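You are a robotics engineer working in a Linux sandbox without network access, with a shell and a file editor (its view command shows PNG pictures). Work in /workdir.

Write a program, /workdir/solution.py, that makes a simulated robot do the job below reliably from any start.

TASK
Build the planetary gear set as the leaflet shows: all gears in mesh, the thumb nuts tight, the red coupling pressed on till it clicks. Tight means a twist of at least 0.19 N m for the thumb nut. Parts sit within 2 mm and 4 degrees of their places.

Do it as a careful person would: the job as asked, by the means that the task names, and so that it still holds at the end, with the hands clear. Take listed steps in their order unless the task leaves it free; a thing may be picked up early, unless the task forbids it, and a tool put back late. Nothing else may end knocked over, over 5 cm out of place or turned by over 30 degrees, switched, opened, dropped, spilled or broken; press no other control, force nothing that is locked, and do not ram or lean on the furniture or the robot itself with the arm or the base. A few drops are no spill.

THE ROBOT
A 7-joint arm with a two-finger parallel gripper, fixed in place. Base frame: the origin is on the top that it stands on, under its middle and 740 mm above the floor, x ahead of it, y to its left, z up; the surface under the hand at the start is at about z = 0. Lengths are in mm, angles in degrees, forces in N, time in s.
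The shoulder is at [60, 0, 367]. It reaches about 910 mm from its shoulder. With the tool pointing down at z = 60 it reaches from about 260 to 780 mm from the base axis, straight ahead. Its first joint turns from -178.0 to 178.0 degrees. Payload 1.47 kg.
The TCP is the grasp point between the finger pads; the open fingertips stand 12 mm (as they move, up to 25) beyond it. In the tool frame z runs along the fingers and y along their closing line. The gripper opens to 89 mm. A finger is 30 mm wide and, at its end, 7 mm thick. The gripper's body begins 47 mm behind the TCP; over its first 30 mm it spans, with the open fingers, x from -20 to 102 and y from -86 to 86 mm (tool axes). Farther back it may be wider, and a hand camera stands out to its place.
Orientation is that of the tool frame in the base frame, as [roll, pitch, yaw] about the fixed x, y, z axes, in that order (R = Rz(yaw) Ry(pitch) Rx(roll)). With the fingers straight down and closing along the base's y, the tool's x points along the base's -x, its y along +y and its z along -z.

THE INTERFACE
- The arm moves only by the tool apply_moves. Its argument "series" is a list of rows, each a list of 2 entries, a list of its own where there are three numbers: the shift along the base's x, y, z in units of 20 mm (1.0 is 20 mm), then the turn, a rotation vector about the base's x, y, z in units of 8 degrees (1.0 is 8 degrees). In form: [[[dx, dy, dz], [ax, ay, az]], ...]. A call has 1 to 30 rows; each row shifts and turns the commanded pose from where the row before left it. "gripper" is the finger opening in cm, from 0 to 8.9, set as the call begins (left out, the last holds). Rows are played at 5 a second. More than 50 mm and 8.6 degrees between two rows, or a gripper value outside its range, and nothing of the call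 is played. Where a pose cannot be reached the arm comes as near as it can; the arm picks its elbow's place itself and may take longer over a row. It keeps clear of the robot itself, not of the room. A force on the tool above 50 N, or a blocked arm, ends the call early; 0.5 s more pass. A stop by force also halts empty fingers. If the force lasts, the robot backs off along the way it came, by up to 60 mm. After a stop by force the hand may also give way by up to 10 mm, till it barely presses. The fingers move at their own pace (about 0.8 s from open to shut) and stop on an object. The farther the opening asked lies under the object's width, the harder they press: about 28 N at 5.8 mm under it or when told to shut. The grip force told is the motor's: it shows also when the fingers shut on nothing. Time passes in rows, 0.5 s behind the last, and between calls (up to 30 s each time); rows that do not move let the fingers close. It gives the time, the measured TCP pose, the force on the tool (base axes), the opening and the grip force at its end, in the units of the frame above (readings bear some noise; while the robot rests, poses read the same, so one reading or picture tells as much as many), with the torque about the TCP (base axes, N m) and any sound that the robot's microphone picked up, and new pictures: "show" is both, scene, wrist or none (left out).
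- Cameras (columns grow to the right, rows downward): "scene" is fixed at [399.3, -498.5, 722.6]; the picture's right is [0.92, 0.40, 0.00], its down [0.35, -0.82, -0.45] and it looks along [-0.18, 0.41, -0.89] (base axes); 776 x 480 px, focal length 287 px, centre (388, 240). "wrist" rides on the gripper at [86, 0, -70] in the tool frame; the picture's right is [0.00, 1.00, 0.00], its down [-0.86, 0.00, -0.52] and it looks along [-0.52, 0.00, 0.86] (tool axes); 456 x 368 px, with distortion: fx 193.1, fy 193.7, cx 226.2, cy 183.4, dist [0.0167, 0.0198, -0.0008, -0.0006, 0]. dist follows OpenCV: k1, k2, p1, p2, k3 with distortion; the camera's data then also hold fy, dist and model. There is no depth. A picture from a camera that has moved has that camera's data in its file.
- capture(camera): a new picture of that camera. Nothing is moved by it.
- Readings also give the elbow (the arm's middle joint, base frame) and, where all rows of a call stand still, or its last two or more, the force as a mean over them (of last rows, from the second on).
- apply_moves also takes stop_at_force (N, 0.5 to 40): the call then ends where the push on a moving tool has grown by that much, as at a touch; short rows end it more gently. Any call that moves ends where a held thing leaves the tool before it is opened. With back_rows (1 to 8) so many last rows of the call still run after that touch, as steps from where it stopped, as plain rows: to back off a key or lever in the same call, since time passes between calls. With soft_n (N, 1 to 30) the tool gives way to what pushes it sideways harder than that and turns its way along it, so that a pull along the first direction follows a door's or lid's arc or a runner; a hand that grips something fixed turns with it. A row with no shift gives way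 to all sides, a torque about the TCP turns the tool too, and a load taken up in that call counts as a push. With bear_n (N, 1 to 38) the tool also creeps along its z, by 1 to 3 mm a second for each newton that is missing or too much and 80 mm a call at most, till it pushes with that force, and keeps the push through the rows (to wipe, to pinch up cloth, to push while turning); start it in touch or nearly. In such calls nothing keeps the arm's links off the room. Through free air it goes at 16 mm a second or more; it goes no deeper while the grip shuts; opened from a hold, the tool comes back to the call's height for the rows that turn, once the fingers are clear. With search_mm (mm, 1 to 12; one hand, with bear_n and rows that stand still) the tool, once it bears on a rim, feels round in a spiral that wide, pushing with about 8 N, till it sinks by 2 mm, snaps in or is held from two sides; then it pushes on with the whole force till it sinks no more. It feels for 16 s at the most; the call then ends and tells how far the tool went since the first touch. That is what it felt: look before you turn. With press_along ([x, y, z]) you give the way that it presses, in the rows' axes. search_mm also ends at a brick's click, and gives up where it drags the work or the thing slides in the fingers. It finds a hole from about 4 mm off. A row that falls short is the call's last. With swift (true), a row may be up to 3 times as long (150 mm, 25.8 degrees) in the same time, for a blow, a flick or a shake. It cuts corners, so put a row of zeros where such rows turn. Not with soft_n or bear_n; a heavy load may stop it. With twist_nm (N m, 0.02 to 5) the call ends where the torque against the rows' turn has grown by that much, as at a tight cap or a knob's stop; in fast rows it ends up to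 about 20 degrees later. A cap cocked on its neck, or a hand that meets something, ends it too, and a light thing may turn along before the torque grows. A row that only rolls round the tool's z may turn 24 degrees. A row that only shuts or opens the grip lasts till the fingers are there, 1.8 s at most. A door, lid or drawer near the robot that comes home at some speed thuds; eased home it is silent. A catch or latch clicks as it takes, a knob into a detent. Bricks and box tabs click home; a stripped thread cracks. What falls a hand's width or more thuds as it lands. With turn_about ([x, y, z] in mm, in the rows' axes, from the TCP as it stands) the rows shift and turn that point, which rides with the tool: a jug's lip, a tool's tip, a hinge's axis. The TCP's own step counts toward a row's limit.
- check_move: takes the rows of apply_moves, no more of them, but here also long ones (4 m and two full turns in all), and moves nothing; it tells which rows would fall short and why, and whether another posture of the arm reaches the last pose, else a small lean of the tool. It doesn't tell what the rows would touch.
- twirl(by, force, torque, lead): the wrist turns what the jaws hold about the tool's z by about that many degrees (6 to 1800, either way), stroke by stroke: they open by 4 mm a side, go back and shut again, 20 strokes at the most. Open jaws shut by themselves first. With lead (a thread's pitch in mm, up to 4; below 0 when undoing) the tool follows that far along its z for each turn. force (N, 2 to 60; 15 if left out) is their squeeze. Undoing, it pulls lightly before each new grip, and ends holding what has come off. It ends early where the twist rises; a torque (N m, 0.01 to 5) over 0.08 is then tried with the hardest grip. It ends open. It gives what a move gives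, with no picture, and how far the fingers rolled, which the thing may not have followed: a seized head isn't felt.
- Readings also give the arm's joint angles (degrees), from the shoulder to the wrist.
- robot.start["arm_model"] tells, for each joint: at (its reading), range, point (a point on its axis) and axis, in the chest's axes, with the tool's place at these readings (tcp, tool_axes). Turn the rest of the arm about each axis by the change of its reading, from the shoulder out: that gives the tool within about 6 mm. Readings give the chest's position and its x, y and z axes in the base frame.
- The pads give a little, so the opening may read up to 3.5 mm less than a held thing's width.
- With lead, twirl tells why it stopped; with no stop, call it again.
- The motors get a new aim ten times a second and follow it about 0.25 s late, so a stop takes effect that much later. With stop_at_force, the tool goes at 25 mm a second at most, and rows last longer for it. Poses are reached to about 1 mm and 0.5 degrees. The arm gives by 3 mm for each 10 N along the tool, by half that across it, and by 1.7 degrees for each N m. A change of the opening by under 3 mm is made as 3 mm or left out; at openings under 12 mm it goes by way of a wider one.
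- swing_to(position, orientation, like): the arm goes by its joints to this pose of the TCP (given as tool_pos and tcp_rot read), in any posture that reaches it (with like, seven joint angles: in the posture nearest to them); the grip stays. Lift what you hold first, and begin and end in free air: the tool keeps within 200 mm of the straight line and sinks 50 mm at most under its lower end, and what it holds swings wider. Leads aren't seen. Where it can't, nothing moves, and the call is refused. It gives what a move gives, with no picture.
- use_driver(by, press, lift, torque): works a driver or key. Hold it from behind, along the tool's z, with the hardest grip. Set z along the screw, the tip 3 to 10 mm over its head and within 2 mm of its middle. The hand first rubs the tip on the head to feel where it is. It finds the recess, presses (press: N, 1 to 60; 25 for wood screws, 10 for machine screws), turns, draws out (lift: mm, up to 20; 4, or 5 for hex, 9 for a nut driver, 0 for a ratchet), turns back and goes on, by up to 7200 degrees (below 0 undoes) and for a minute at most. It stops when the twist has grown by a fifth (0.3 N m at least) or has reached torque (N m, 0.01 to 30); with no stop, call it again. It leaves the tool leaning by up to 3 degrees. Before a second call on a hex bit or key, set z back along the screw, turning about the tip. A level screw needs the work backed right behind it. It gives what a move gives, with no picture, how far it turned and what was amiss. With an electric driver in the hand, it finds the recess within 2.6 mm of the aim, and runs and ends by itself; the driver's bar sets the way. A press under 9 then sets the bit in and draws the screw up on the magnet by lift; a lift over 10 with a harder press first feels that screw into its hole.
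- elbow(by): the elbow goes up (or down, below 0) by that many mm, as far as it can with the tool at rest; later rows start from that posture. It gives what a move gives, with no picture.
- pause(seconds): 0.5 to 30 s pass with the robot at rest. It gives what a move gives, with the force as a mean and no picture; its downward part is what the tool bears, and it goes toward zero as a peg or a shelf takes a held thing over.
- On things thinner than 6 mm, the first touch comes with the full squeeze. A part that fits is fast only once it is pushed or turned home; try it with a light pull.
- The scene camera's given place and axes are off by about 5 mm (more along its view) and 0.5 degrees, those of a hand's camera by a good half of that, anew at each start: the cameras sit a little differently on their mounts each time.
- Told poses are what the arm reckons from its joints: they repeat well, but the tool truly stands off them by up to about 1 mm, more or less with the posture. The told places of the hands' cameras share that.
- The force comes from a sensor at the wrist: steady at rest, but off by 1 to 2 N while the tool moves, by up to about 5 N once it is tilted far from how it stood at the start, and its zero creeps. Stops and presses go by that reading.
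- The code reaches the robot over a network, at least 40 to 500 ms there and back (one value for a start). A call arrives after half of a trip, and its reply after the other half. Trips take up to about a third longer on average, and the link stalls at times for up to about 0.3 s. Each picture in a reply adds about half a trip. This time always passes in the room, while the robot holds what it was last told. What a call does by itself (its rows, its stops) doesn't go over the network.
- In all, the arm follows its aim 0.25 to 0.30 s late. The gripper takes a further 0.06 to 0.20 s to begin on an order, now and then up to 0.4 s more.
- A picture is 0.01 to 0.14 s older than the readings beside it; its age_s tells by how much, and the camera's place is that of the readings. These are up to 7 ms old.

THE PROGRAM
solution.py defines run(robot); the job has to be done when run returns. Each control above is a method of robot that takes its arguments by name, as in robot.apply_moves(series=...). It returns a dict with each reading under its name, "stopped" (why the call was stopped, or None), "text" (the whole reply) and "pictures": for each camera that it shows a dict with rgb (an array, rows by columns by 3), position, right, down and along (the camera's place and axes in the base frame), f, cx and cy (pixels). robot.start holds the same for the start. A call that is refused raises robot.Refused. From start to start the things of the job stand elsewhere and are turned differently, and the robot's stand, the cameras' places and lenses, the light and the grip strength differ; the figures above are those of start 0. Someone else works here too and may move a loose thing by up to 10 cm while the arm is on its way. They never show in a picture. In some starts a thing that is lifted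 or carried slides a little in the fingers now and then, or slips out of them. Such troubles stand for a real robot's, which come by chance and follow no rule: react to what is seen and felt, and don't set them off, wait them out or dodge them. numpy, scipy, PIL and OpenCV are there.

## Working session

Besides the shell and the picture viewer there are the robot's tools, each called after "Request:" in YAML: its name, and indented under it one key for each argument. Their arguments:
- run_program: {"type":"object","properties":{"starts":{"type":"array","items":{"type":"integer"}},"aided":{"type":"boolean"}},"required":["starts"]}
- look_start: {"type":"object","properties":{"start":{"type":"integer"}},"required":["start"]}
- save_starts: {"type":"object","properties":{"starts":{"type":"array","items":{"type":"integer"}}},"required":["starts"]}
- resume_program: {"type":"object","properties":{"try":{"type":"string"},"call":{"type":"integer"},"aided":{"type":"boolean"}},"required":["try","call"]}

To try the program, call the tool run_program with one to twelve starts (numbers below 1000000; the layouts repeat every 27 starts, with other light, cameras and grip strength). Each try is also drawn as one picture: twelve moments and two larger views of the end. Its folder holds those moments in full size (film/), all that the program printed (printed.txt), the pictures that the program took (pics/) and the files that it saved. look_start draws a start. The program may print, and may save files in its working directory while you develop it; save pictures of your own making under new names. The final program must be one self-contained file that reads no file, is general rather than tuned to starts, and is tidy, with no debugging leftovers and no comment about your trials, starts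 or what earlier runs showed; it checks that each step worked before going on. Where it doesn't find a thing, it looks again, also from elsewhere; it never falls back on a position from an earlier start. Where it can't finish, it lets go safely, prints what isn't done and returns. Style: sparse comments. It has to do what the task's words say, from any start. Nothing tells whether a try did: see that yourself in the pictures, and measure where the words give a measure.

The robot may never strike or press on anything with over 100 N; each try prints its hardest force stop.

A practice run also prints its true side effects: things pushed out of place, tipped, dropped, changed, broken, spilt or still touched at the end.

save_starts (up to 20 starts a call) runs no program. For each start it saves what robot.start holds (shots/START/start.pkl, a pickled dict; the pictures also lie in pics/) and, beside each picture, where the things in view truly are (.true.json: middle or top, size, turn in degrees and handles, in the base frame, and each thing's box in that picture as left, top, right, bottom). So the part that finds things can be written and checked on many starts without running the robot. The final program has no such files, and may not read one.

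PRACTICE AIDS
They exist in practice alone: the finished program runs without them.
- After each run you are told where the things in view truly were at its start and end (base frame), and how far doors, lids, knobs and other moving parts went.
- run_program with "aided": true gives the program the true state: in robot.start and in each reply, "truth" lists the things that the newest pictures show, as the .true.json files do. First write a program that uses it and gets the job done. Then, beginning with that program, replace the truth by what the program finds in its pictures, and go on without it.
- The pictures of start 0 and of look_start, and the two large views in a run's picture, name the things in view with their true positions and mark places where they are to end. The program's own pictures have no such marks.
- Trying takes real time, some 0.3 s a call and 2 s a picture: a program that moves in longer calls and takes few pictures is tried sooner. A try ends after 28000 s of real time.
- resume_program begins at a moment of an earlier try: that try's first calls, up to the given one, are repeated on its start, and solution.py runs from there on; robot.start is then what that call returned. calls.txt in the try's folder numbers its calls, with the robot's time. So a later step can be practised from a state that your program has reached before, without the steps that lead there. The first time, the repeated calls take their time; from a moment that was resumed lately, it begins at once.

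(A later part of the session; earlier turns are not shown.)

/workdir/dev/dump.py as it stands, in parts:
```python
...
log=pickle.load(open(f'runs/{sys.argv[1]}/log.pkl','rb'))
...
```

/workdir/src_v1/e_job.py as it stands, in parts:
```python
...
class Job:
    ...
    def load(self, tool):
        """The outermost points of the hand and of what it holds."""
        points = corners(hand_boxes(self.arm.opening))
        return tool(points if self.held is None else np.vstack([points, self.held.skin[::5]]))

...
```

```bash
cd /workdir; cat dev/off.py dev/ed.py dev/rec.py; cat dev/t7.py; python3 -c "import mujoco" ; python3 -c "import pybullet"; python3 --version
```

```text
"""helpers to look at recorded runs offline"""
import sys,json,pickle,time
exec(''.join(open(f'src/{n}.py').read() for n in 'a_geom b_vision c_arm d_plan e_job'.split()))
exec(open('dev/rec.py').read())
class Dummy:
    class Refused(Exception): pass
def tool_of(d): return Pose(np.array(d['tool_pos'],float),Rotation.from_euler('xyz',d['tcp_rot'],degrees=True).as_matrix())
def pic(d,cam='wrist'): p=d['pictures'][cam]; return dict(p,rgb=cv2.imdecode(p['rgb'],1))
def view(log,i,mount=None):
    d=log[i][2]; e=[x[2] for x in log[:i+1] if 'tool_pos' in x[2]][-1]; return View(pic(d),mount,tool_of(e),e['opening'])
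def shots(log): return [i for i,(m,k,d) in enumerate(log) if (d.get('pictures') or {}).get('wrist') is not None]
def job(n=18):
    r=Dummy(); r.start=pickle.load(open(f'shots/{n}/start.pkl','rb')); return Job(r)
def draw(v,items,scale=3,box=None):
    im=cv2.resize(v.rgb[:,:,::-1].copy(),None,fx=scale,fy=scale,interpolation=cv2.INTER_CUBIC)
    for (shape,pose),c in zip(items,[(0,255,0),(0,0,255),(255,0,255),(255,255,0)]*9):
        for p in v.edges(shape,pose)[1]: cv2.circle(im,tuple(((p+.5)*scale).astype(int)),1,c,-1)
    if box is not None:
        c=(v.pixel(box[0])*scale).astype(int); h=box[1]*scale
        im=cv2.copyMakeBorder(im,h,h,h,h,0)[c[1]:c[1]+2*h,c[0]:c[0]+2*h]
    return im
def sub(f,a,b):
    f={'G':'src/a_geom.py','V':'src/b_vision.py','C':'src/c_arm.py','D':'src/d_plan.py','J':'src/e_job.py'}.get(f,f)
    s=open(f).read(); assert s.count(a)==1,(f,a,s.count(a)); open(f,'w').write(s.replace(a,b))
def between(f,a,b,new):
    """replace from the start of a up to (not including) b"""
    f={'G':'src/a_geom.py','V':'src/b_vision.py','C':'src/c_arm.py','D':'src/d_plan.py','J':'src/e_job.py'}.get(f,f)
    s=open(f).read(); assert s.count(a)==1,(f,a,s.count(a)); i=s.index(a); j=s.index(b,i+1) if b else len(s); open(f,'w').write(s[:i]+new+s[j:])


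import pickle, time
np.set_printoptions(precision=2, suppress=True, linewidth=170)
NM={'ring gear':'ring','planet pin':'pin','planet gear':'planet','bronze bush':'bush','sun gear':'sun','carrier cover':'cover','thumb nut':'nut','drive coupling':'coupling','planet carrier':'carrier','leaflet':'leaflet'}
class Rec:
    def __init__(s, robot):
        s.r=robot; s.start=robot.start; s.Refused=robot.Refused; s.log=[('start',{},s.strip(robot.start))]
    def strip(s,d):
        d=dict(d)
        if d.get('pictures'):
            d['pictures']={k:dict(v,rgb=cv2.imencode('.png',np.asarray(v['rgb']))[1]) for k,v in d['pictures'].items()}
        return d
    def __getattr__(s,name):
        def f(**k):
            try: d=getattr(s.r,name)(**k)
            except s.Refused as e:
                s.log.append((name,k,{'refused':str(e)})); raise
            s.log.append((name,k,s.strip(d))); return d
        return f
    def save(s): pickle.dump(s.log,open('log.pkl','wb'))
exec(open('dev/t6.py').read().split("ims=[]")[0])
log=pickle.load(open('runs/015_start20/log.pkl','rb')); s=[x for x in pickle.load(open('runs/015_start20/states.pkl','rb')) if x['call']<=88][-1]
j=job(20); site=site_of(s); j.site=j.planner.site=site; V=[view(log,i,s['mount']) for i in(92,94,96)]
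t=Hunt(V,'pin',np.array([485.,7,0]),site.things()).best(); site.loose.append(t)
t0=time.time()
for g in j.planner.grasps(t): print(round(g.cost),g.lean,g.opening,'tilt',round(180-g.tool.lean),round(heading_of(g.tool)),g.tool.p,g.hover.p)
print(time.time()-t0)
for spot in ([485,7,40],[193,-100,15],[790,100,15],[170,0,15]):
    t0=time.time(); L=j.planner.lookouts(np.array(spot,float)); print(spot,round(time.time()-t0,1))
    for tool in L: w=tool([86,0,-70])-spot; print('   ',tool.p.round(),'roll',round(wrap(heading_of(tool)-j.arm.azimuth(tool.p))),'tilt',round(180-tool.lean),'cam az',round(bearing(w)),'zen',round(np.degrees(np.arccos(unit(w)[2]))),'d',round(np.linalg.norm(w)))
Python 3.13.15Traceback (most recent call last):
  File "<string>", line 1, in <module>
    import pybullet
ModuleNotFoundError: No module named 'pybullet'
```

```bash
cd /workdir; cat > dev/rests.py <<'E'
import pickle,glob,sys,numpy as np,collections
seen=collections.defaultdict(set)
for f in sorted(glob.glob('runs/01[3-9]_*/log.pkl')+glob.glob('runs/02*/log.pkl')):
    L=pickle.load(open(f,'rb')); prev=[]
    for m,k,d in L:
        T=d.get('truth')
        if not T: continue
        car=[t for t in T if t['name']=='planet carrier']
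        for t in T:
            if t.get('tilt',0)>8 and t['centre'][2]<30 and d['opening']>60:
                seen[t['name']].add((round(t['tilt']/2)*2,round(t['centre'][2]),f.split('/')[1][1:].replace('start','')))
for n,s in seen.items(): print(n,sorted(s))
E
python3 dev/rests.py; cat dev/mock.py
```

```text
"""kinematic mock with truth instead of vision: finds runtime errors and planning failures"""
import sys,json,pickle,time
exec(''.join(open(f'src/{n}.py').read() for n in 'a_geom b_vision c_arm d_plan e_job'.split()))
exec(open('dev/rec.py').read())
def world(s):
    th=json.load(open(f'shots/{s}/pics/000_scene.true.json'))['things']
    import glob
    if not any(t['name']=='leaflet' for t in th):
        for f in glob.glob(f'runs/*_start{s}/log.pkl')[-1:]: th+=[t for m,k,d in pickle.load(open(f,'rb'))[:30] for t in d.get('truth') or [] if t['name']=='leaflet'][:1]
    out=[];leaf=None
    for t in th:
        k=NM.get(t['name']); c=np.array(t['centre'])
        if k=='leaflet': leaf=t
        elif k=='carrier': car=Pose(c*(1,1,0),spin(t['yaw']))
        elif k:
            if t['tilt']>30:
                lean,foot=RESTS[k][-1]; p=Pose(UP*foot,spin(t['yaw']+(0))@turn([0,lean,0]))
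                p=p.moved((c-p([0,0,SHAPES[k].height/2]))*(1,1,0))
            else: p=Pose(np.array([*c[:2],max(t['foot_top_z'][0],0)]),spin(t['yaw']))
            out.append(Thing(k,p,1.3))
    return car,out,leaf
class Mock:
    class Refused(Exception): pass
    def __init__(s,n):
        s.start=pickle.load(open(f'shots/{n}/start.pkl','rb')); s.car,s.things,s.leaf=world(n)
        s.kin=Arm(s); s.pose=s.kin.pose; s.op=88.8; s.held=None; s.clock=0; s.calls=0; s.pics=0; s.notes=[]; s.mom=0; s.snap=''
        s.leafpts=Pose(np.array(s.leaf['centre'])*(1,1,0),spin(s.leaf['yaw']))(leaflet_points()-(0,96.5,0)) if s.leaf else np.array([[9e3,0,0]])
        s.stand=stand_points(); s.q=s.kin.joints
    def reply(s,stopped=None):
        s.calls+=1; s.clock+=0.8
        return dict(tool_pos=s.pose.p.tolist(),tcp_rot=Rotation.from_matrix(s.pose.R).as_euler('xyz',degrees=True).tolist(),wrist_force=[0,0,0],moment=[0,0,s.mom],opening=s.op,stopped=stopped,text='',heard=s.snap,**{'joint angles':[0]*7},pictures=s.start['pictures'])
    def support(s,t):
        loc=s.car.inverse()@t.pose
        if np.hypot(*loc.p[:2])<60: return t.pose.p[2]-HEIGHTS[t.kind][1]
        return t.skin[:,2].min()
    def apply_moves(s,series,gripper=None,stop_at_force=None,show=None,**k):
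        assert 1<=len(series)<=30
        if show: s.pics+=1
        if gripper is not None:
            assert 0<=gripper<=8.9
            g=gripper*10
            if s.held and g>s.op+1:
                t=s.held[0]; s.held=None; loc=s.car.inverse()@t.pose
                if np.hypot(*loc.p[:2])<60: t.pose=t.pose.moved(UP*(HEIGHTS[t.kind][0]-t.pose.p[2]))
                else: t.pose=t.pose.moved(-UP*t.skin[:,2].min())
            if not s.held:
                if g<s.op:
                    for t in s.things:
                        l=s.pose.inverse()(t.skin); l=l[(abs(l[:,0])<15)&(abs(l[:,1])<s.op/2)&(l[:,2]<25)&(l[:,2]>-10)]
                        if len(l) and np.ptp(l[:,1])>g:
                            g=np.ptp(l[:,1])-0.5; s.held=(t,s.pose.inverse()@t.pose)
                            if t.kind=='ring': g=15.2
                s.op=g
            if not s.held: s.mom=0
        for sh,ro in series:
            sh,ro=np.array(sh)*20.,np.array(ro)*8.
            assert np.linalg.norm(sh)<=50 and np.linalg.norm(ro)<=(24 if not sh.any() and not ro[:2].any() else 8.6),(sh,ro)
        for sh,ro in series:
            sh,ro=np.array(sh)*20.,np.array(ro)*8.
            n=int(np.linalg.norm(sh)/(0.5 if stop_at_force else 12))+1
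            s.clock+=max(0.2,np.linalg.norm(sh)/25 if stop_at_force else 0)
            for i in range(n):
                new=s.pose.moved(sh/n,ro/n)
                sp=s.kin.spare_reach(new)
                if sp<0 or sp>508: s.notes.append(f'reach {new.p.round()} {sp:.0f}'); return s.reply('short')
                if s.held and s.held[0].kind=='nut' and s.car.inverse()(s.held[0].pose.p)[2]<54 and level_gap(s.held[0].pose.p,s.car.p)<60:
                    t=s.held[0]; t.turned=getattr(t,'turned',0)-ro[2]/n; s.pose=new
                    s.mom=float(np.clip((t.turned-2200)*0.004,0,0.4))
                    if s.mom>k.get('twist_nm',9): return s.reply('twist')
                    continue
                if s.held:
                    t=s.held[0]; old=t.pose; t.pose=new@s.held[1]
                    if s.support(t)<-0.3 and sh[2]<0:
                        t.pose=old
                        if not stop_at_force: s.notes.append(f'rammed {t.kind}')
                        return s.reply('force')
                if new(corners(hand_boxes(s.op)))[:,2].min()<-0.3:
                    if not stop_at_force: s.notes.append('rammed bench')
                    return s.reply('force')
                if s.op<6 and level_gap(new.p,s.car.p)<5:
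                    if new.p[2]<25+102 and stop_at_force: return s.reply('force')
                    if new.p[2]<25+96: s.snap='snap'
                s.pose=new
                if (not stop_at_force or i==n-1) and np.linalg.norm(sh)+np.linalg.norm(ro)>0:
                    B=hand_boxes(s.op)
                    for name,pts in [('stand',s.stand),('leaflet',s.leafpts),('carrier',s.car(SHAPES['carrier'].skin))]+[(t.kind,t.skin) for t in s.things if not(s.held and t is s.held[0]) and level_gap(t.middle,new.p)<260]:
                        if box_gap(new,B,pts)<=0: s.notes.append(f'hand hits {name} at {new.p.round()} held {s.held and s.held[0].kind}')
                        if s.held and level_gap(s.held[0].middle,s.car.p)>45 and s.held[0].kind!='ring':
                            sk=s.held[0].shape.skin
                            if box_gap(s.held[0].pose,[(sk.min(0)*.8,sk.max(0)*(.8,.8,1))],pts)<=0: s.notes.append(f'{s.held[0].kind} hits {name} at {new.p.round()}')
        return s.reply()
    def check_move(s,series):
        assert len(series)<=30
        p=s.pose; ok=True
        for sh,ro in series:
            p=p.moved(np.array(sh)*20.,np.array(ro)*8.); ok&=0<s.kin.spare_reach(p)<508
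        return dict(text='every row is in reach' if ok else 'no')
    def swing_to(s,position,orientation,like):
        s.pose=Pose(np.array(position),Rotation.from_euler('xyz',orientation,degrees=True).as_matrix()); s.clock+=3; return s.reply()
    def twirl(s,**k): s.clock+=180; s.op=33; return s.reply('torque')
def patch(m):
    g=globals()
    def fsurvey(site,views,dismissed):
        pts=grid(MAP_TICKS,MAP_TICKS,[0]); mar=330-abs(np.cross(unit(m.car.p),pts)[:,2])
        if m.leaf:
            l=Pose(np.array(m.leaf['centre'])*(1,1,0),spin(m.leaf['yaw'])).inverse()(pts)
            mar=np.minimum(mar,np.hypot(np.maximum(abs(l[:,0])-210,0),np.maximum(abs(l[:,1])-96,0))-1)
            site.leaflet=m.leafpts
        site.margins=mar.reshape(site.margins.shape).astype(np.float32)
        site.loose=[Thing(t.kind,t.pose,1.3) for t in m.things if level_gap(t.middle,m.car.p)>60]
    Site.survey=fsurvey
    g['carrier_spot']=lambda v:(0.8,m.car.p.copy())
    def pc(job,turns): job.site.carrier=m.car; return True
    Job.place_carrier=pc
    g['fit_mount']=lambda v,p:(1,np.zeros(6),m.car)
    g['edge_scores']=lambda *a:np.array([0.6])
    Job.track=lambda j,v:True
    def match(j,v,part):
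        p=j.site.carrier(part.pose.p); return Thing(part.kind,part.pose,0.6*any(t.kind==part.kind and np.linalg.norm(t.pose.p-p)<2 for t in m.things))
    Job.match=match
    def wh(j,v): j.held=Thing(j.held.kind,m.held[1],0.6)
    Job.watch_hold=wh
    def ap(v,t,r):
        o=min((o for o in m.things if o.kind==t.kind),key=lambda o:level_gap(o.middle,t.middle)); return Thing(t.kind,o.pose,1.3)
    g['appraise']=ap
    if not hasattr(Job,'_grasp'):
        Job._grasp,Job._sd=Job.grasp,Job.set_down
    def gr(j,t,r):
        Job._grasp(j,t,r); tilt=180-r.tool.lean
        if r.cost>20 or tilt>1: m.notes.append(f'{t.kind} r{j.arm.radius(t.middle):.0f} cost {r.cost:.0f} tilt {tilt:.0f} lean {t.pose.lean:.0f}>{r.lean:.0f}')
    Job.grasp=gr
    def sd(j,lean,*a): k=j.held.kind; Job._sd(j,lean,*a); m.notes.append(f'setdown {k}')
    Job.set_down=sd
if __name__=='__main__':
  for n in map(int,sys.argv[1:]):
    t0=time.time(); m=Mock(n); patch(m)
    print('==',n,len(m.things)); run(m)
    seen=[]; [seen.append(x) for x in m.notes if x.split(' at ')[0] not in [y.split(' at ')[0] for y in seen[-3:]]]
    print(f'   cpu {time.time()-t0:.0f} clock {m.clock:.0f} calls {m.calls} pics {m.pics}:','; '.join(seen)[:900],flush=True)Traceback (most recent call last):
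  File "/workdir/dev/rests.py", line 10, in <module>
    if t.get('tilt',0)>8 and t['centre'][2]<30 and d['opening']>60:
                                                   ~^^^^^^^^^^^
KeyError: 'opening'
```

```bash
cd /workdir; python3 -c "import mujoco; print(mujoco.__version__)"; sed -i "s/d\['opening'\]>60/d.get('opening',0)>60/" dev/rests.py; python3 dev/rests.py
```

```text
3.10.0
sun gear [(104, 13, '14_20'), (104, 13, '15_10'), (104, 13, '16_21'), (104, 14, '14_20')]
planet pin [(68, 15, '15_14'), (96, 9, '15_22'), (96, 9, '15_5'), (96, 9, '16_15'), (96, 9, '16_18'), (96, 9, '16_3'), (96, 9, '16_6'), (110, 27, '15_20')]
bronze bush [(180, 21, '16_11')]
thumb nut [(70, 11, '16_12'), (90, 12, '16_26'), (180, 12, '16_26')]
carrier cover [(16, 22, '16_17'), (16, 22, '16_21'), (24, 26, '16_21')]
planet gear [(52, 23, '16_6'), (90, 21, '16_18'), (90, 21, '16_6'), (130, 16, '16_6'), (180, 12, '16_6')]
```

```bash
cd /workdir; cat dev/dump.py; python3 dev/dump.py runs/016_start15 461 470 | cut -c1-330; echo; sed -n '/^619 /,/^638 /p' runs/016_start12/notes.txt | cut -c1-200; for s in 17 21 19; do echo "=== $s"; grep -E "DROP|HUNT|GRASP|RECOVER|SETDOWN|INSERT|STOP|TIGHT|sight|feel" runs/016_start$s/notes.txt | sed -e 's/<run_path>.//' -e 's/ q \[.*//' | cut -c1-135 | sed -n '/DROP cover/,$p' | head -16; done
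```

```text
import sys,pickle,numpy as np
np.set_printoptions(precision=1,suppress=True,linewidth=200)
log=pickle.load(open(f'runs/{sys.argv[1]}/log.pkl','rb'))
for i in range(int(sys.argv[2]),min(int(sys.argv[3])+1,len(log))):
    m,k,d=log[i]
    if 'tool_pos' not in d: print(i,m,d.get('text',d.get('refused',''))[:int(sys.argv[4]) if len(sys.argv)>4 else 100].replace('\n',' ')); continue
    s=np.array(k.get('series',[[[0]*3]*2]),float); o={a:(round(b,2) if isinstance(b,float) else b) for a,b in k.items() if a not in('series','like','position','orientation')}
    print(i,m[:5],len(s),s[:,0].sum(0)*20,(s[:,1].sum(0)*8),*[f'{a[:6]}={b}' for a,b in o.items()],'>',np.array(d['tool_pos']),np.array(d['tcp_rot']),'F',np.array(d['wrist_force']),'M',d['moment'],d['opening'],np.array(d['joint angles']).round().astype(int),(d['stopped'] or '')[:40])

619 t1074 GRASP nut [525.71 334.88  23.49] tilt 0.0 cost 96.7 op 22.9 gf 28.1 off [1.29 0.72 0.41] q [ 32.  48.   4. 100.  -5.  32.  13.]
624 t1081  feel left 0.1 side [0. 0.] F [-0.4 -0.4 -0.3] False
624 t1081 hold nut 0.32 [-7.69  1.15 18.97] err[ -0.8  -1.6 -15.4] lean 155.8/0
626 t1086  feel left 1.06 side [-0.08  0.8 ] F [ 0.  -1.2 -0.4] False
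627 t1087 hold nut 0.32 [-8.64  0.19 20.7 ] err[ -4.   -4.1 -13.7] lean 163.2/24
631 t1092  feel left 19.75 side [-3.75 -2.81] F [ 0.  -1.8 -0.6] False
631 t1092 RECOVER <run_path>.Trouble: the spot for the nut is not bare
636 t1101  feel left 0.5 side [-0.3 -0.8] F [ 0.2 -1.5 -0.8] False
636 t1101 hold nut 0.3 [-8.73 -0.23 21.  ] err[ -6.9  -4.6 -13. ] lean 174.8/40
637 t1102   STOP [443.1 307.4 114.2] [-0.1 -1.6 -0.3] stopped in row 4: the held thing left the tool; the commanded pose is now the measured one
639 t1105 ==== fit nut 2
674 t1162 HUNT nut 5 0.23 [486.45 255.33   9.72] err[-17.6  50.3 -55.3] lean 4.7/0
690 t1195 HUNT nut 5 0.61 [562.55 186.61  66.02] err[-0.5  0.6  1. ] lean 12.2/0
690 t1195 survey 2 nut 1.56 [561. 189.  55.] 12; coupling 1.48 [411. -45.   0.] 0
694 t1226  feel left -0.62 side [-0.06 -1.01] F [-1.  -0.2  0.8] False
695 t1228 GRASP nut [561.28 188.75  54.59] tilt 8.99 cost 20.87 op 25.9 gf 27.8 off [ 0.24 -0.11 -0.26] q [  2.  36.  15. 113.   1.  32.  34.]
696 t1229   STOP [562.9 175.4 106.7] [ 0.1 -0.4  1.9] stopped in row 4: the force on the tool passed its limit at 50 N (the readings are from af
696 t1229 RECOVER <run_path>.Slip: the nut slipped out of the fingers
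698 t1232 ==== fit nut 2
733 t1287 HUNT nut 5 0.76 [559.25 182.34  65.14] err[ 0.3 -0.7  0.1] lean 1.1/0
733 t1287 survey 2 nut 1.71 [559. 182.  53.] 1; coupling 1.47 [410. -45.   0.] 0
737 t1305  feel left -0.73 side [ 0.03 -0.39] F [-0.5 -0.5  0.8] False
738 t1307 GRASP nut [559.05 182.42  53.44] tilt 1.1 cost 7.76 op 24.8 gf 28.2 off [-0.37  0.81 -0.93] q [ -8.  40.  29. 110. -29.  38.  10.]
739 t1308   STOP [567.4 186.2 132.1] [-0.9 -0.2  0.8] stopped in row 4: the held thing left the tool; the commanded pose is now the measured one
739 t1308 RECOVER <run_path>.Slip: the nut slipped out of the fingers
741 t1311 ==== fit nut 2
776 t1367 HUNT nut 5 0.76 [555.82 177.67  65.25] err[-0.2 -0.3  0.3] lean 0.3/0
776 t1367 survey 2 nut 1.71 [556. 178.  54.] 0; coupling 1.48 [410. -45.   0.] 0
778 t1383   call swing_to {} [453.2 148.4 329.7] | None | []
782 t1391  feel left 0.13 side [-1.   -0.08] F [-0.5 -1.6  0.9] False
783 t1392 GRASP nut [555.76 177.67  53.55] tilt 10.23 cost 28.61 op 24.1 gf 28.6 off [-0.7   0.22  0.38] q [ 20.  39.   1. 101.  -5.  49. -15.]
784 t1394   STOP [564.4 185.1 135.4] [-0.6 -1.3  1.1] stopped in row 4: the held thing left the tool; the commanded pose is now the measured one
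784 t1394 RECOVER <run_path>.Slip: the nut slipped out of the fingers
786 t1396 ==== fit nut 2
821 t1451 HUNT nut 5 0.76 [551.73 171.99  65.4 ] err[-0.3 -1.   0.4] lean 0.4/0
821 t1451 survey 2 nut 1.71 [552. 172.  54.] 0; coupling 1.48 [411. -45.   0.] 0
821 t1451 RECOVER <run_path>.Trouble: the nut cannot be reached
823 t1466 ==== fit nut 2
858 t1522 HUNT nut 5 0.75 [551.47 172.07  65.35] err[-0.5 -0.9  0.3] lean 1.0/0
858 t1522 survey 2 nut 1.70 [551. 172.  54.] 1; coupling 1.48 [410. -45.   0.] 0
858 t1522 RECOVER <run_path>.Trouble: the nut cannot be reached
860 t1539 ==== fit nut 2
895 t1593 HUNT nut 5 0.74 [551.67 171.9   65.21] err[-0.3 -1.1  0.2] lean 0.6/0
895 t1593 survey 2 nut 1.69 [552. 172.  54.] 1; coupling 1.48 [411. -45.   0.] 0
897 t1608   call swing_to {} [452.9 148.1 329.6] | None | []
897 t1608 RECOVER <run_path>.Trouble: the nut cannot be reached
=== 17
435 t826 DROP cover [-50.    47.94  91.  ]
435 t826 RECOVER Slip: the cover slipped out of the fingers
460 t871  feel left 0.22 side [-0.66  0.44] F [ 0.6 -1.2  0.1] False
461 t872 sight cover 1.08 edge 0.39 moved [2.59 2.84 0.  ] err[  2.3   3.  -13.2] lean 0.0/17 dyaw -0.6
464 t876  feel left 15.04 side [ 1.15 -0.79] F [ 0.6 -0.8  1.7] True
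464 t876 RECOVER Trouble: the fingers met something on their way to the cover
489 t923  feel left -0.08 side [ 0.79 -0.95] F [ 0.7 -1.6 -0.1] False
490 t924 sight cover 0.87 edge 0.3 moved [-4.71  1.69  0.  ] err[ -4.4   2.3 -13.2] lean 0.0/17 dyaw 1.8
493 t928  feel left 18.34 side [ 6.2  -3.98] F [ 0.4 -0.9  1.4] True
493 t928 RECOVER Trouble: the fingers met something on their way to the cover
515 t961 RECOVER Trouble: the cover cannot be reached
552 t1033 HUNT cover 5 0.72 [ 492.19 -103.08   10.48] err[  1.2   2.9 -11.5] lean 163.0/17 dyaw 14.3
554 t1050 RECOVER Trouble: the cover cannot be reached
591 t1115 HUNT cover 5 0.72 [ 492.15 -103.08   10.57] err[  1.1   2.9 -11.4] lean 162.9/17 dyaw 23.4
591 t1115 RECOVER Trouble: the cover cannot be reached
618 t1181  feel left -0.1 side [-0.35 -0.55] F [ 0.3 -1.   0.4] False
=== 21
574 t985 DROP cover [ 46.27 -13.92  91.  ]
574 t985 RECOVER Slip: the cover slipped out of the fingers
601 t1030  feel left 0.56 side [-0.59 -0.88] F [-0.4 -0.1 -0.3] False
602 t1031 sight cover 0.95 edge 0.24 moved [-3.2   2.06  0.  ] err[ -4.1   1.3 -17.2] lean 0.0/23 dyaw 21.2
605 t1035  feel left 16.63 side [0.51 0.97] F [-0.6  1.   1. ] True
605 t1035 RECOVER Trouble: the fingers met something on their way to the cover
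632 t1084  feel left -0.08 side [-0.38  0.25] F [-0.5  0.1 -0.1] False
633 t1085 sight cover 0.92 edge 0.24 moved [-4.49  2.79  0.  ] err[ -4.6   2.3 -13.2] lean 0.0/17 dyaw -5.5
636 t1092  feel left 0.43 side [ 0.01 -0.31] F [-0.4 -0.2 -0.2] False
637 t1093 sight cover 0.96 edge 0.33 moved [ 4.92 -4.9   0.  ] err[  0.3  -2.6 -13.2] lean 0.0/17 dyaw -0.7
640 t1101  feel left 19.33 side [ 0.29 -0.4 ] F [-0.4  0.3  0.7] True
640 t1101 RECOVER Trouble: the fingers met something on their way to the cover
664 t1144 RECOVER Trouble: the cover cannot be reached
701 t1203 HUNT cover 5 0.69 [400.56  78.89  10.45] err[  2.6  -1.1 -11.6] lean 163.4/17 dyaw 44.9
701 t1203 RECOVER Trouble: the cover cannot be reached
738 t1276 HUNT cover 5 0.69 [400.19  78.98  10.45] err[  2.2  -1.  -11.6] lean 163.2/17 dyaw 20.0
=== 19
331 t553 DROP cover [32.79 16.7  91.  ]
331 t553 RECOVER Slip: the cover slipped out of the fingers
368 t611 HUNT cover 5 0.63 [463.57  85.57  55.87] err[ 4.6 -4.4 -9.1] lean 142.7/37 dyaw 44.2
368 t611 RECOVER Trouble: the cover cannot be reached
405 t679 HUNT cover 5 0.67 [463.79  84.97  55.84] err[ 4.8 -5.  -9.2] lean 142.4/37 dyaw 49.2
407 t694 RECOVER Trouble: the cover cannot be reached
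444 t750 HUNT cover 5 0.67 [463.43  85.36  55.72] err[ 4.4 -4.6 -9.3] lean 142.8/37 dyaw 36.8
444 t750 RECOVER Trouble: the cover cannot be reached
481 t814 HUNT cover 5 0.66 [463.81  84.89  55.87] err[ 4.8 -5.1 -9.1] lean 142.6/37 dyaw 44.2
483 t829 RECOVER Trouble: the cover cannot be reached
520 t886 HUNT cover 5 0.65 [463.65  85.52  55.84] err[ 4.7 -4.5 -9.2] lean 142.6/37 dyaw 36.7
520 t886 RECOVER Trouble: the cover cannot be reached
557 t951 HUNT cover 5 0.65 [463.75  84.89  55.77] err[ 4.8 -5.1 -9.2] lean 142.7/37 dyaw 22.4
559 t968 RECOVER Trouble: the cover cannot be reachedTraceback (most recent call last):
  File "/workdir/dev/dump.py", line 3, in <module>
    log=pickle.load(open(f'runs/{sys.argv[1]}/log.pkl','rb'))
                    ~~~~^^^^^^^^^^^^^^^^^^^^^^^^^^^^^^^^^^^^
FileNotFoundError: [Errno 2] No such file or directory: 'runs/runs/016_start15/log.pkl'
```

```bash
cd /workdir; python3 dev/dump.py 016_start15 461 468 | cut -c1-260; python3 - <<'E'
import pickle,numpy as np
L=pickle.load(open('runs/016_start12/log.pkl','rb'))
for i,(m,k,d) in enumerate(L):
    if 585<i<680 and d.get('truth') and d.get('pictures'):
        print(i,np.round(d['tool_pos']),d['opening'],[(np.round(t['centre']).tolist(),t['tilt']) for t in d['truth'] if t['name']=='thumb nut' and abs(t['centre'][2]-65)>0.9])
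E
sed -n '/^586 /,/^619 /p' runs/016_start12/notes.txt | cut -c1-160
```

```text
461 apply 1 [0. 0. 0.] [0. 0. 0.] grippe=0.0 > [571.2  -4.1  30.2] [179.8  35.3 -12.5] F [0.8 0.9 1. ] M [-0.1, 0.06, 0.05] 12.0 [-21  68  29  69 -20  84  21] 
462 apply 4 [ 0.  0. 45.] [0. 0. 0.] > [570.7  -3.7  74.7] [179.8  35.3 -12.5] F [ 0.3  1.1 -0.6] M [-0.13, 0.02, 0.07] 12.0 [-23  63  32  71 -20  88  22] 
463 apply 1 [0. 0. 0.] [0. 0. 0.] show=wrist > [570.7  -3.7  74.5] [179.8  35.3 -12.5] F [ 0.1  1.1 -0.7] M [-0.13, 0.02, 0.07] 12.0 [-23  63  32  71 -20  88  22] 
464 apply 14 [ 56.1 -12.8  33.2] [-11.6 -95.5  10.9] > [627.1 -17.3 107.9] [-179.3  -61.2   -2.2] F [3.1 0.6 1.9] M [-0.09, 0.54, -0.09] 12.0 [ -53   47   47  129 -176   42  142] 
465 apply 10 [ -0.3   0.8 -48.2] [-0.3  0.2 -0.1] stop_a=8 > [628.1 -16.9  79.3] [-179.9  -60.8   -1.8] F [2.9 0.9 1.7] M [-0.09, 0.5, -0.13] 12.0 [ -80   90   64  128 -176   48   93] 
466 apply 4 [ 0.  0. 45.] [0. 0. 0.] > [627.5 -16.4 124.4] [-179.9  -60.7   -1.7] F [3.1 0.9 1.7] M [-0.1, 0.5, -0.13] 12.0 [ -82   85   68  132 -168   48   91] 
467 apply 1 [0. 0. 0.] [0. 0. 0.] show=wrist > [627.7 -16.4 124. ] [-179.9  -60.7   -1.8] F [3.  0.9 1.7] M [-0.1, 0.5, -0.13] 12.0 [ -82   85   68  132 -169   48   91] 
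468 apply 4 [-41.8  56.  -15.9] [0.  0.4 6.1] > [585.3  39.7 108.5] [180.  -60.4   4.3] F [3.4 0.7 1.8] M [-0.13, 0.56, -0.06] 12.0 [ -81   86   65  138 -173   50   92] 
587 [507. 187. 133.] 69.6 [([508.0, 566.0, 12.0], 0)]
591 [513. 540.  62.] 38.5 [([508.0, 566.0, 12.0], 0)]
597 [508. 563.  76.] 24.4 [([507.0, 566.0, 57.0], 0)]
599 [508. 563. 110.] 24.4 [([507.0, 567.0, 92.0], 0)]
603 [519. 330.  48.] 24.4 [([524.0, 334.0, 31.0], 8)]
615 [523. 333.  63.] 39.2 [([525.0, 336.0, 12.0], 0)]
621 [526. 336.  71.] 22.9 [([525.0, 335.0, 57.0], 0)]
623 [526. 335. 106.] 22.9 [([525.0, 335.0, 92.0], 0)]
627 [484. 342.  58.] 22.9 [([478.0, 338.0, 45.0], 24)]
633 [485. 342.  90.] 22.9 [([477.0, 335.0, 80.0], 39)]
635 [485. 342. 125.] 22.9 [([477.0, 335.0, 114.0], 40)]
641 [248.  71. 151.] 88.8 [([805.0, 592.0, 11.0], 70)]
643 [306. 168. 190.] 88.8 [([805.0, 592.0, 11.0], 70)]
645 [356.  37. 189.] 88.8 [([805.0, 592.0, 11.0], 70)]
647 [499.  81. 190.] 88.8 [([805.0, 592.0, 11.0], 70)]
649 [444. 231. 190.] 88.8 [([805.0, 592.0, 11.0], 70)]
651 [624. 288. 190.] 88.8 [([805.0, 592.0, 11.0], 70)]
653 [674. 158. 190.] 88.8 [([805.0, 592.0, 11.0], 70)]
655 [462. 152. 300.] 88.8 [([805.0, 592.0, 11.0], 70)]
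657 [416. 124. 136.] 88.8 [([805.0, 592.0, 11.0], 70)]
659 [382. 217. 134.] 88.8 [([805.0, 592.0, 11.0], 70)]
662 [427. 298. 115.] 88.8 [([805.0, 592.0, 11.0], 70)]
665 [408. 318. 110.] 88.8 [([805.0, 592.0, 11.0], 70)]
668 [404. 275. 110.] 88.8 [([805.0, 592.0, 11.0], 70)]
671 [445. 271. 110.] 88.8 [([805.0, 592.0, 11.0], 70)]
674 [431. 295. 114.] 88.8 [([805.0, 592.0, 11.0], 70)]
678 [525. 187. 123.] 88.8 [([805.0, 592.0, 11.0], 70)]
```

```bash
cd /workdir; cat runs/01[4-6]_*/notes.txt | grep " sight " | python3 -c "
import sys,re,collections,numpy as np
D=collections.defaultdict(list)
for l in sys.stdin:
    m=re.search(r'sight (\w+) ([\d.-]+) edge ([\d.-]+).*err\[(.*?)\] lean ([\d.]+)/(\d+)',l)
    if not m: continue
    e=np.linalg.norm([float(x) for x in m[4].split()]); ok=e<2.5 and abs(float(m[5])-float(m[6]))<8
    D[(m[1],round(float(m[5])),bool(ok))].append((float(m[3]),float(m[2])))
for k in sorted(D):
    a=np.array(D[k]); print(k,len(a),'edge',np.round(np.percentile(a[:,0],[0,5,50,100]),2),'score',np.round(np.percentile(a[:,1],[0,5,50,100]),2))
"
```

```text
('bush', 0, True) 28 edge [0.58 0.59 0.64 0.74] score [1.22 1.39 1.56 1.63]
('coupling', 0, True) 5 edge [0.68 0.68 0.7  0.78] score [1.44 1.45 1.5  1.61]
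('cover', 0, False) 6 edge [0.24 0.24 0.32 0.39] score [0.87 0.88 0.96 1.08]
('cover', 0, True) 18 edge [0.66 0.66 0.7  0.73] score [1.47 1.49 1.56 1.61]
('nut', 0, True) 22 edge [0.58 0.63 0.7  0.74] score [1.51 1.52 1.6  1.69]
('nut', 90, True) 6 edge [0.62 0.62 0.63 0.65] score [1.53 1.53 1.54 1.57]
('nut', 180, False) 2 edge [0.34 0.34 0.38 0.42] score [0.85 0.88 1.12 1.39]
('nut', 180, True) 18 edge [0.64 0.64 0.7  0.73] score [1.55 1.55 1.58 1.64]
('pin', 0, False) 5 edge [0.04 0.05 0.18 0.25] score [0.14 0.15 0.43 0.54]
('pin', 0, True) 74 edge [0.3  0.38 0.48 0.62] score [0.87 1.17 1.33 1.51]
('pin', 97, True) 57 edge [0.41 0.42 0.48 0.62] score [0.49 0.55 1.22 1.43]
('planet', 0, False) 3 edge [0.29 0.29 0.31 0.37] score [0.86 0.88 1.01 1.1 ]
('planet', 0, True) 72 edge [0.45 0.49 0.62 0.75] score [1.35 1.43 1.56 1.68]
('planet', 90, False) 11 edge [0.34 0.34 0.35 0.37] score [1.13 1.13 1.16 1.19]
('planet', 90, True) 2 edge [0.36 0.37 0.42 0.47] score [1.19 1.19 1.24 1.29]
('planet', 180, True) 2 edge [0.41 0.41 0.42 0.42] score [0.41 0.41 0.42 0.42]
('ring', 0, False) 3 edge [0.06 0.06 0.07 0.09] score [0.02 0.03 0.08 0.12]
('ring', 0, True) 29 edge [0.6  0.67 0.68 0.75] score [1.17 1.32 1.46 1.58]
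('sun', 0, False) 3 edge [0.19 0.19 0.23 0.26] score [0.3  0.3  0.35 0.49]
('sun', 0, True) 16 edge [0.35 0.39 0.48 0.7 ] score [1.1  1.18 1.3  1.53]
('sun', 104, True) 4 edge [0.5  0.51 0.55 0.55] score [0.55 0.55 0.86 1.34]
```

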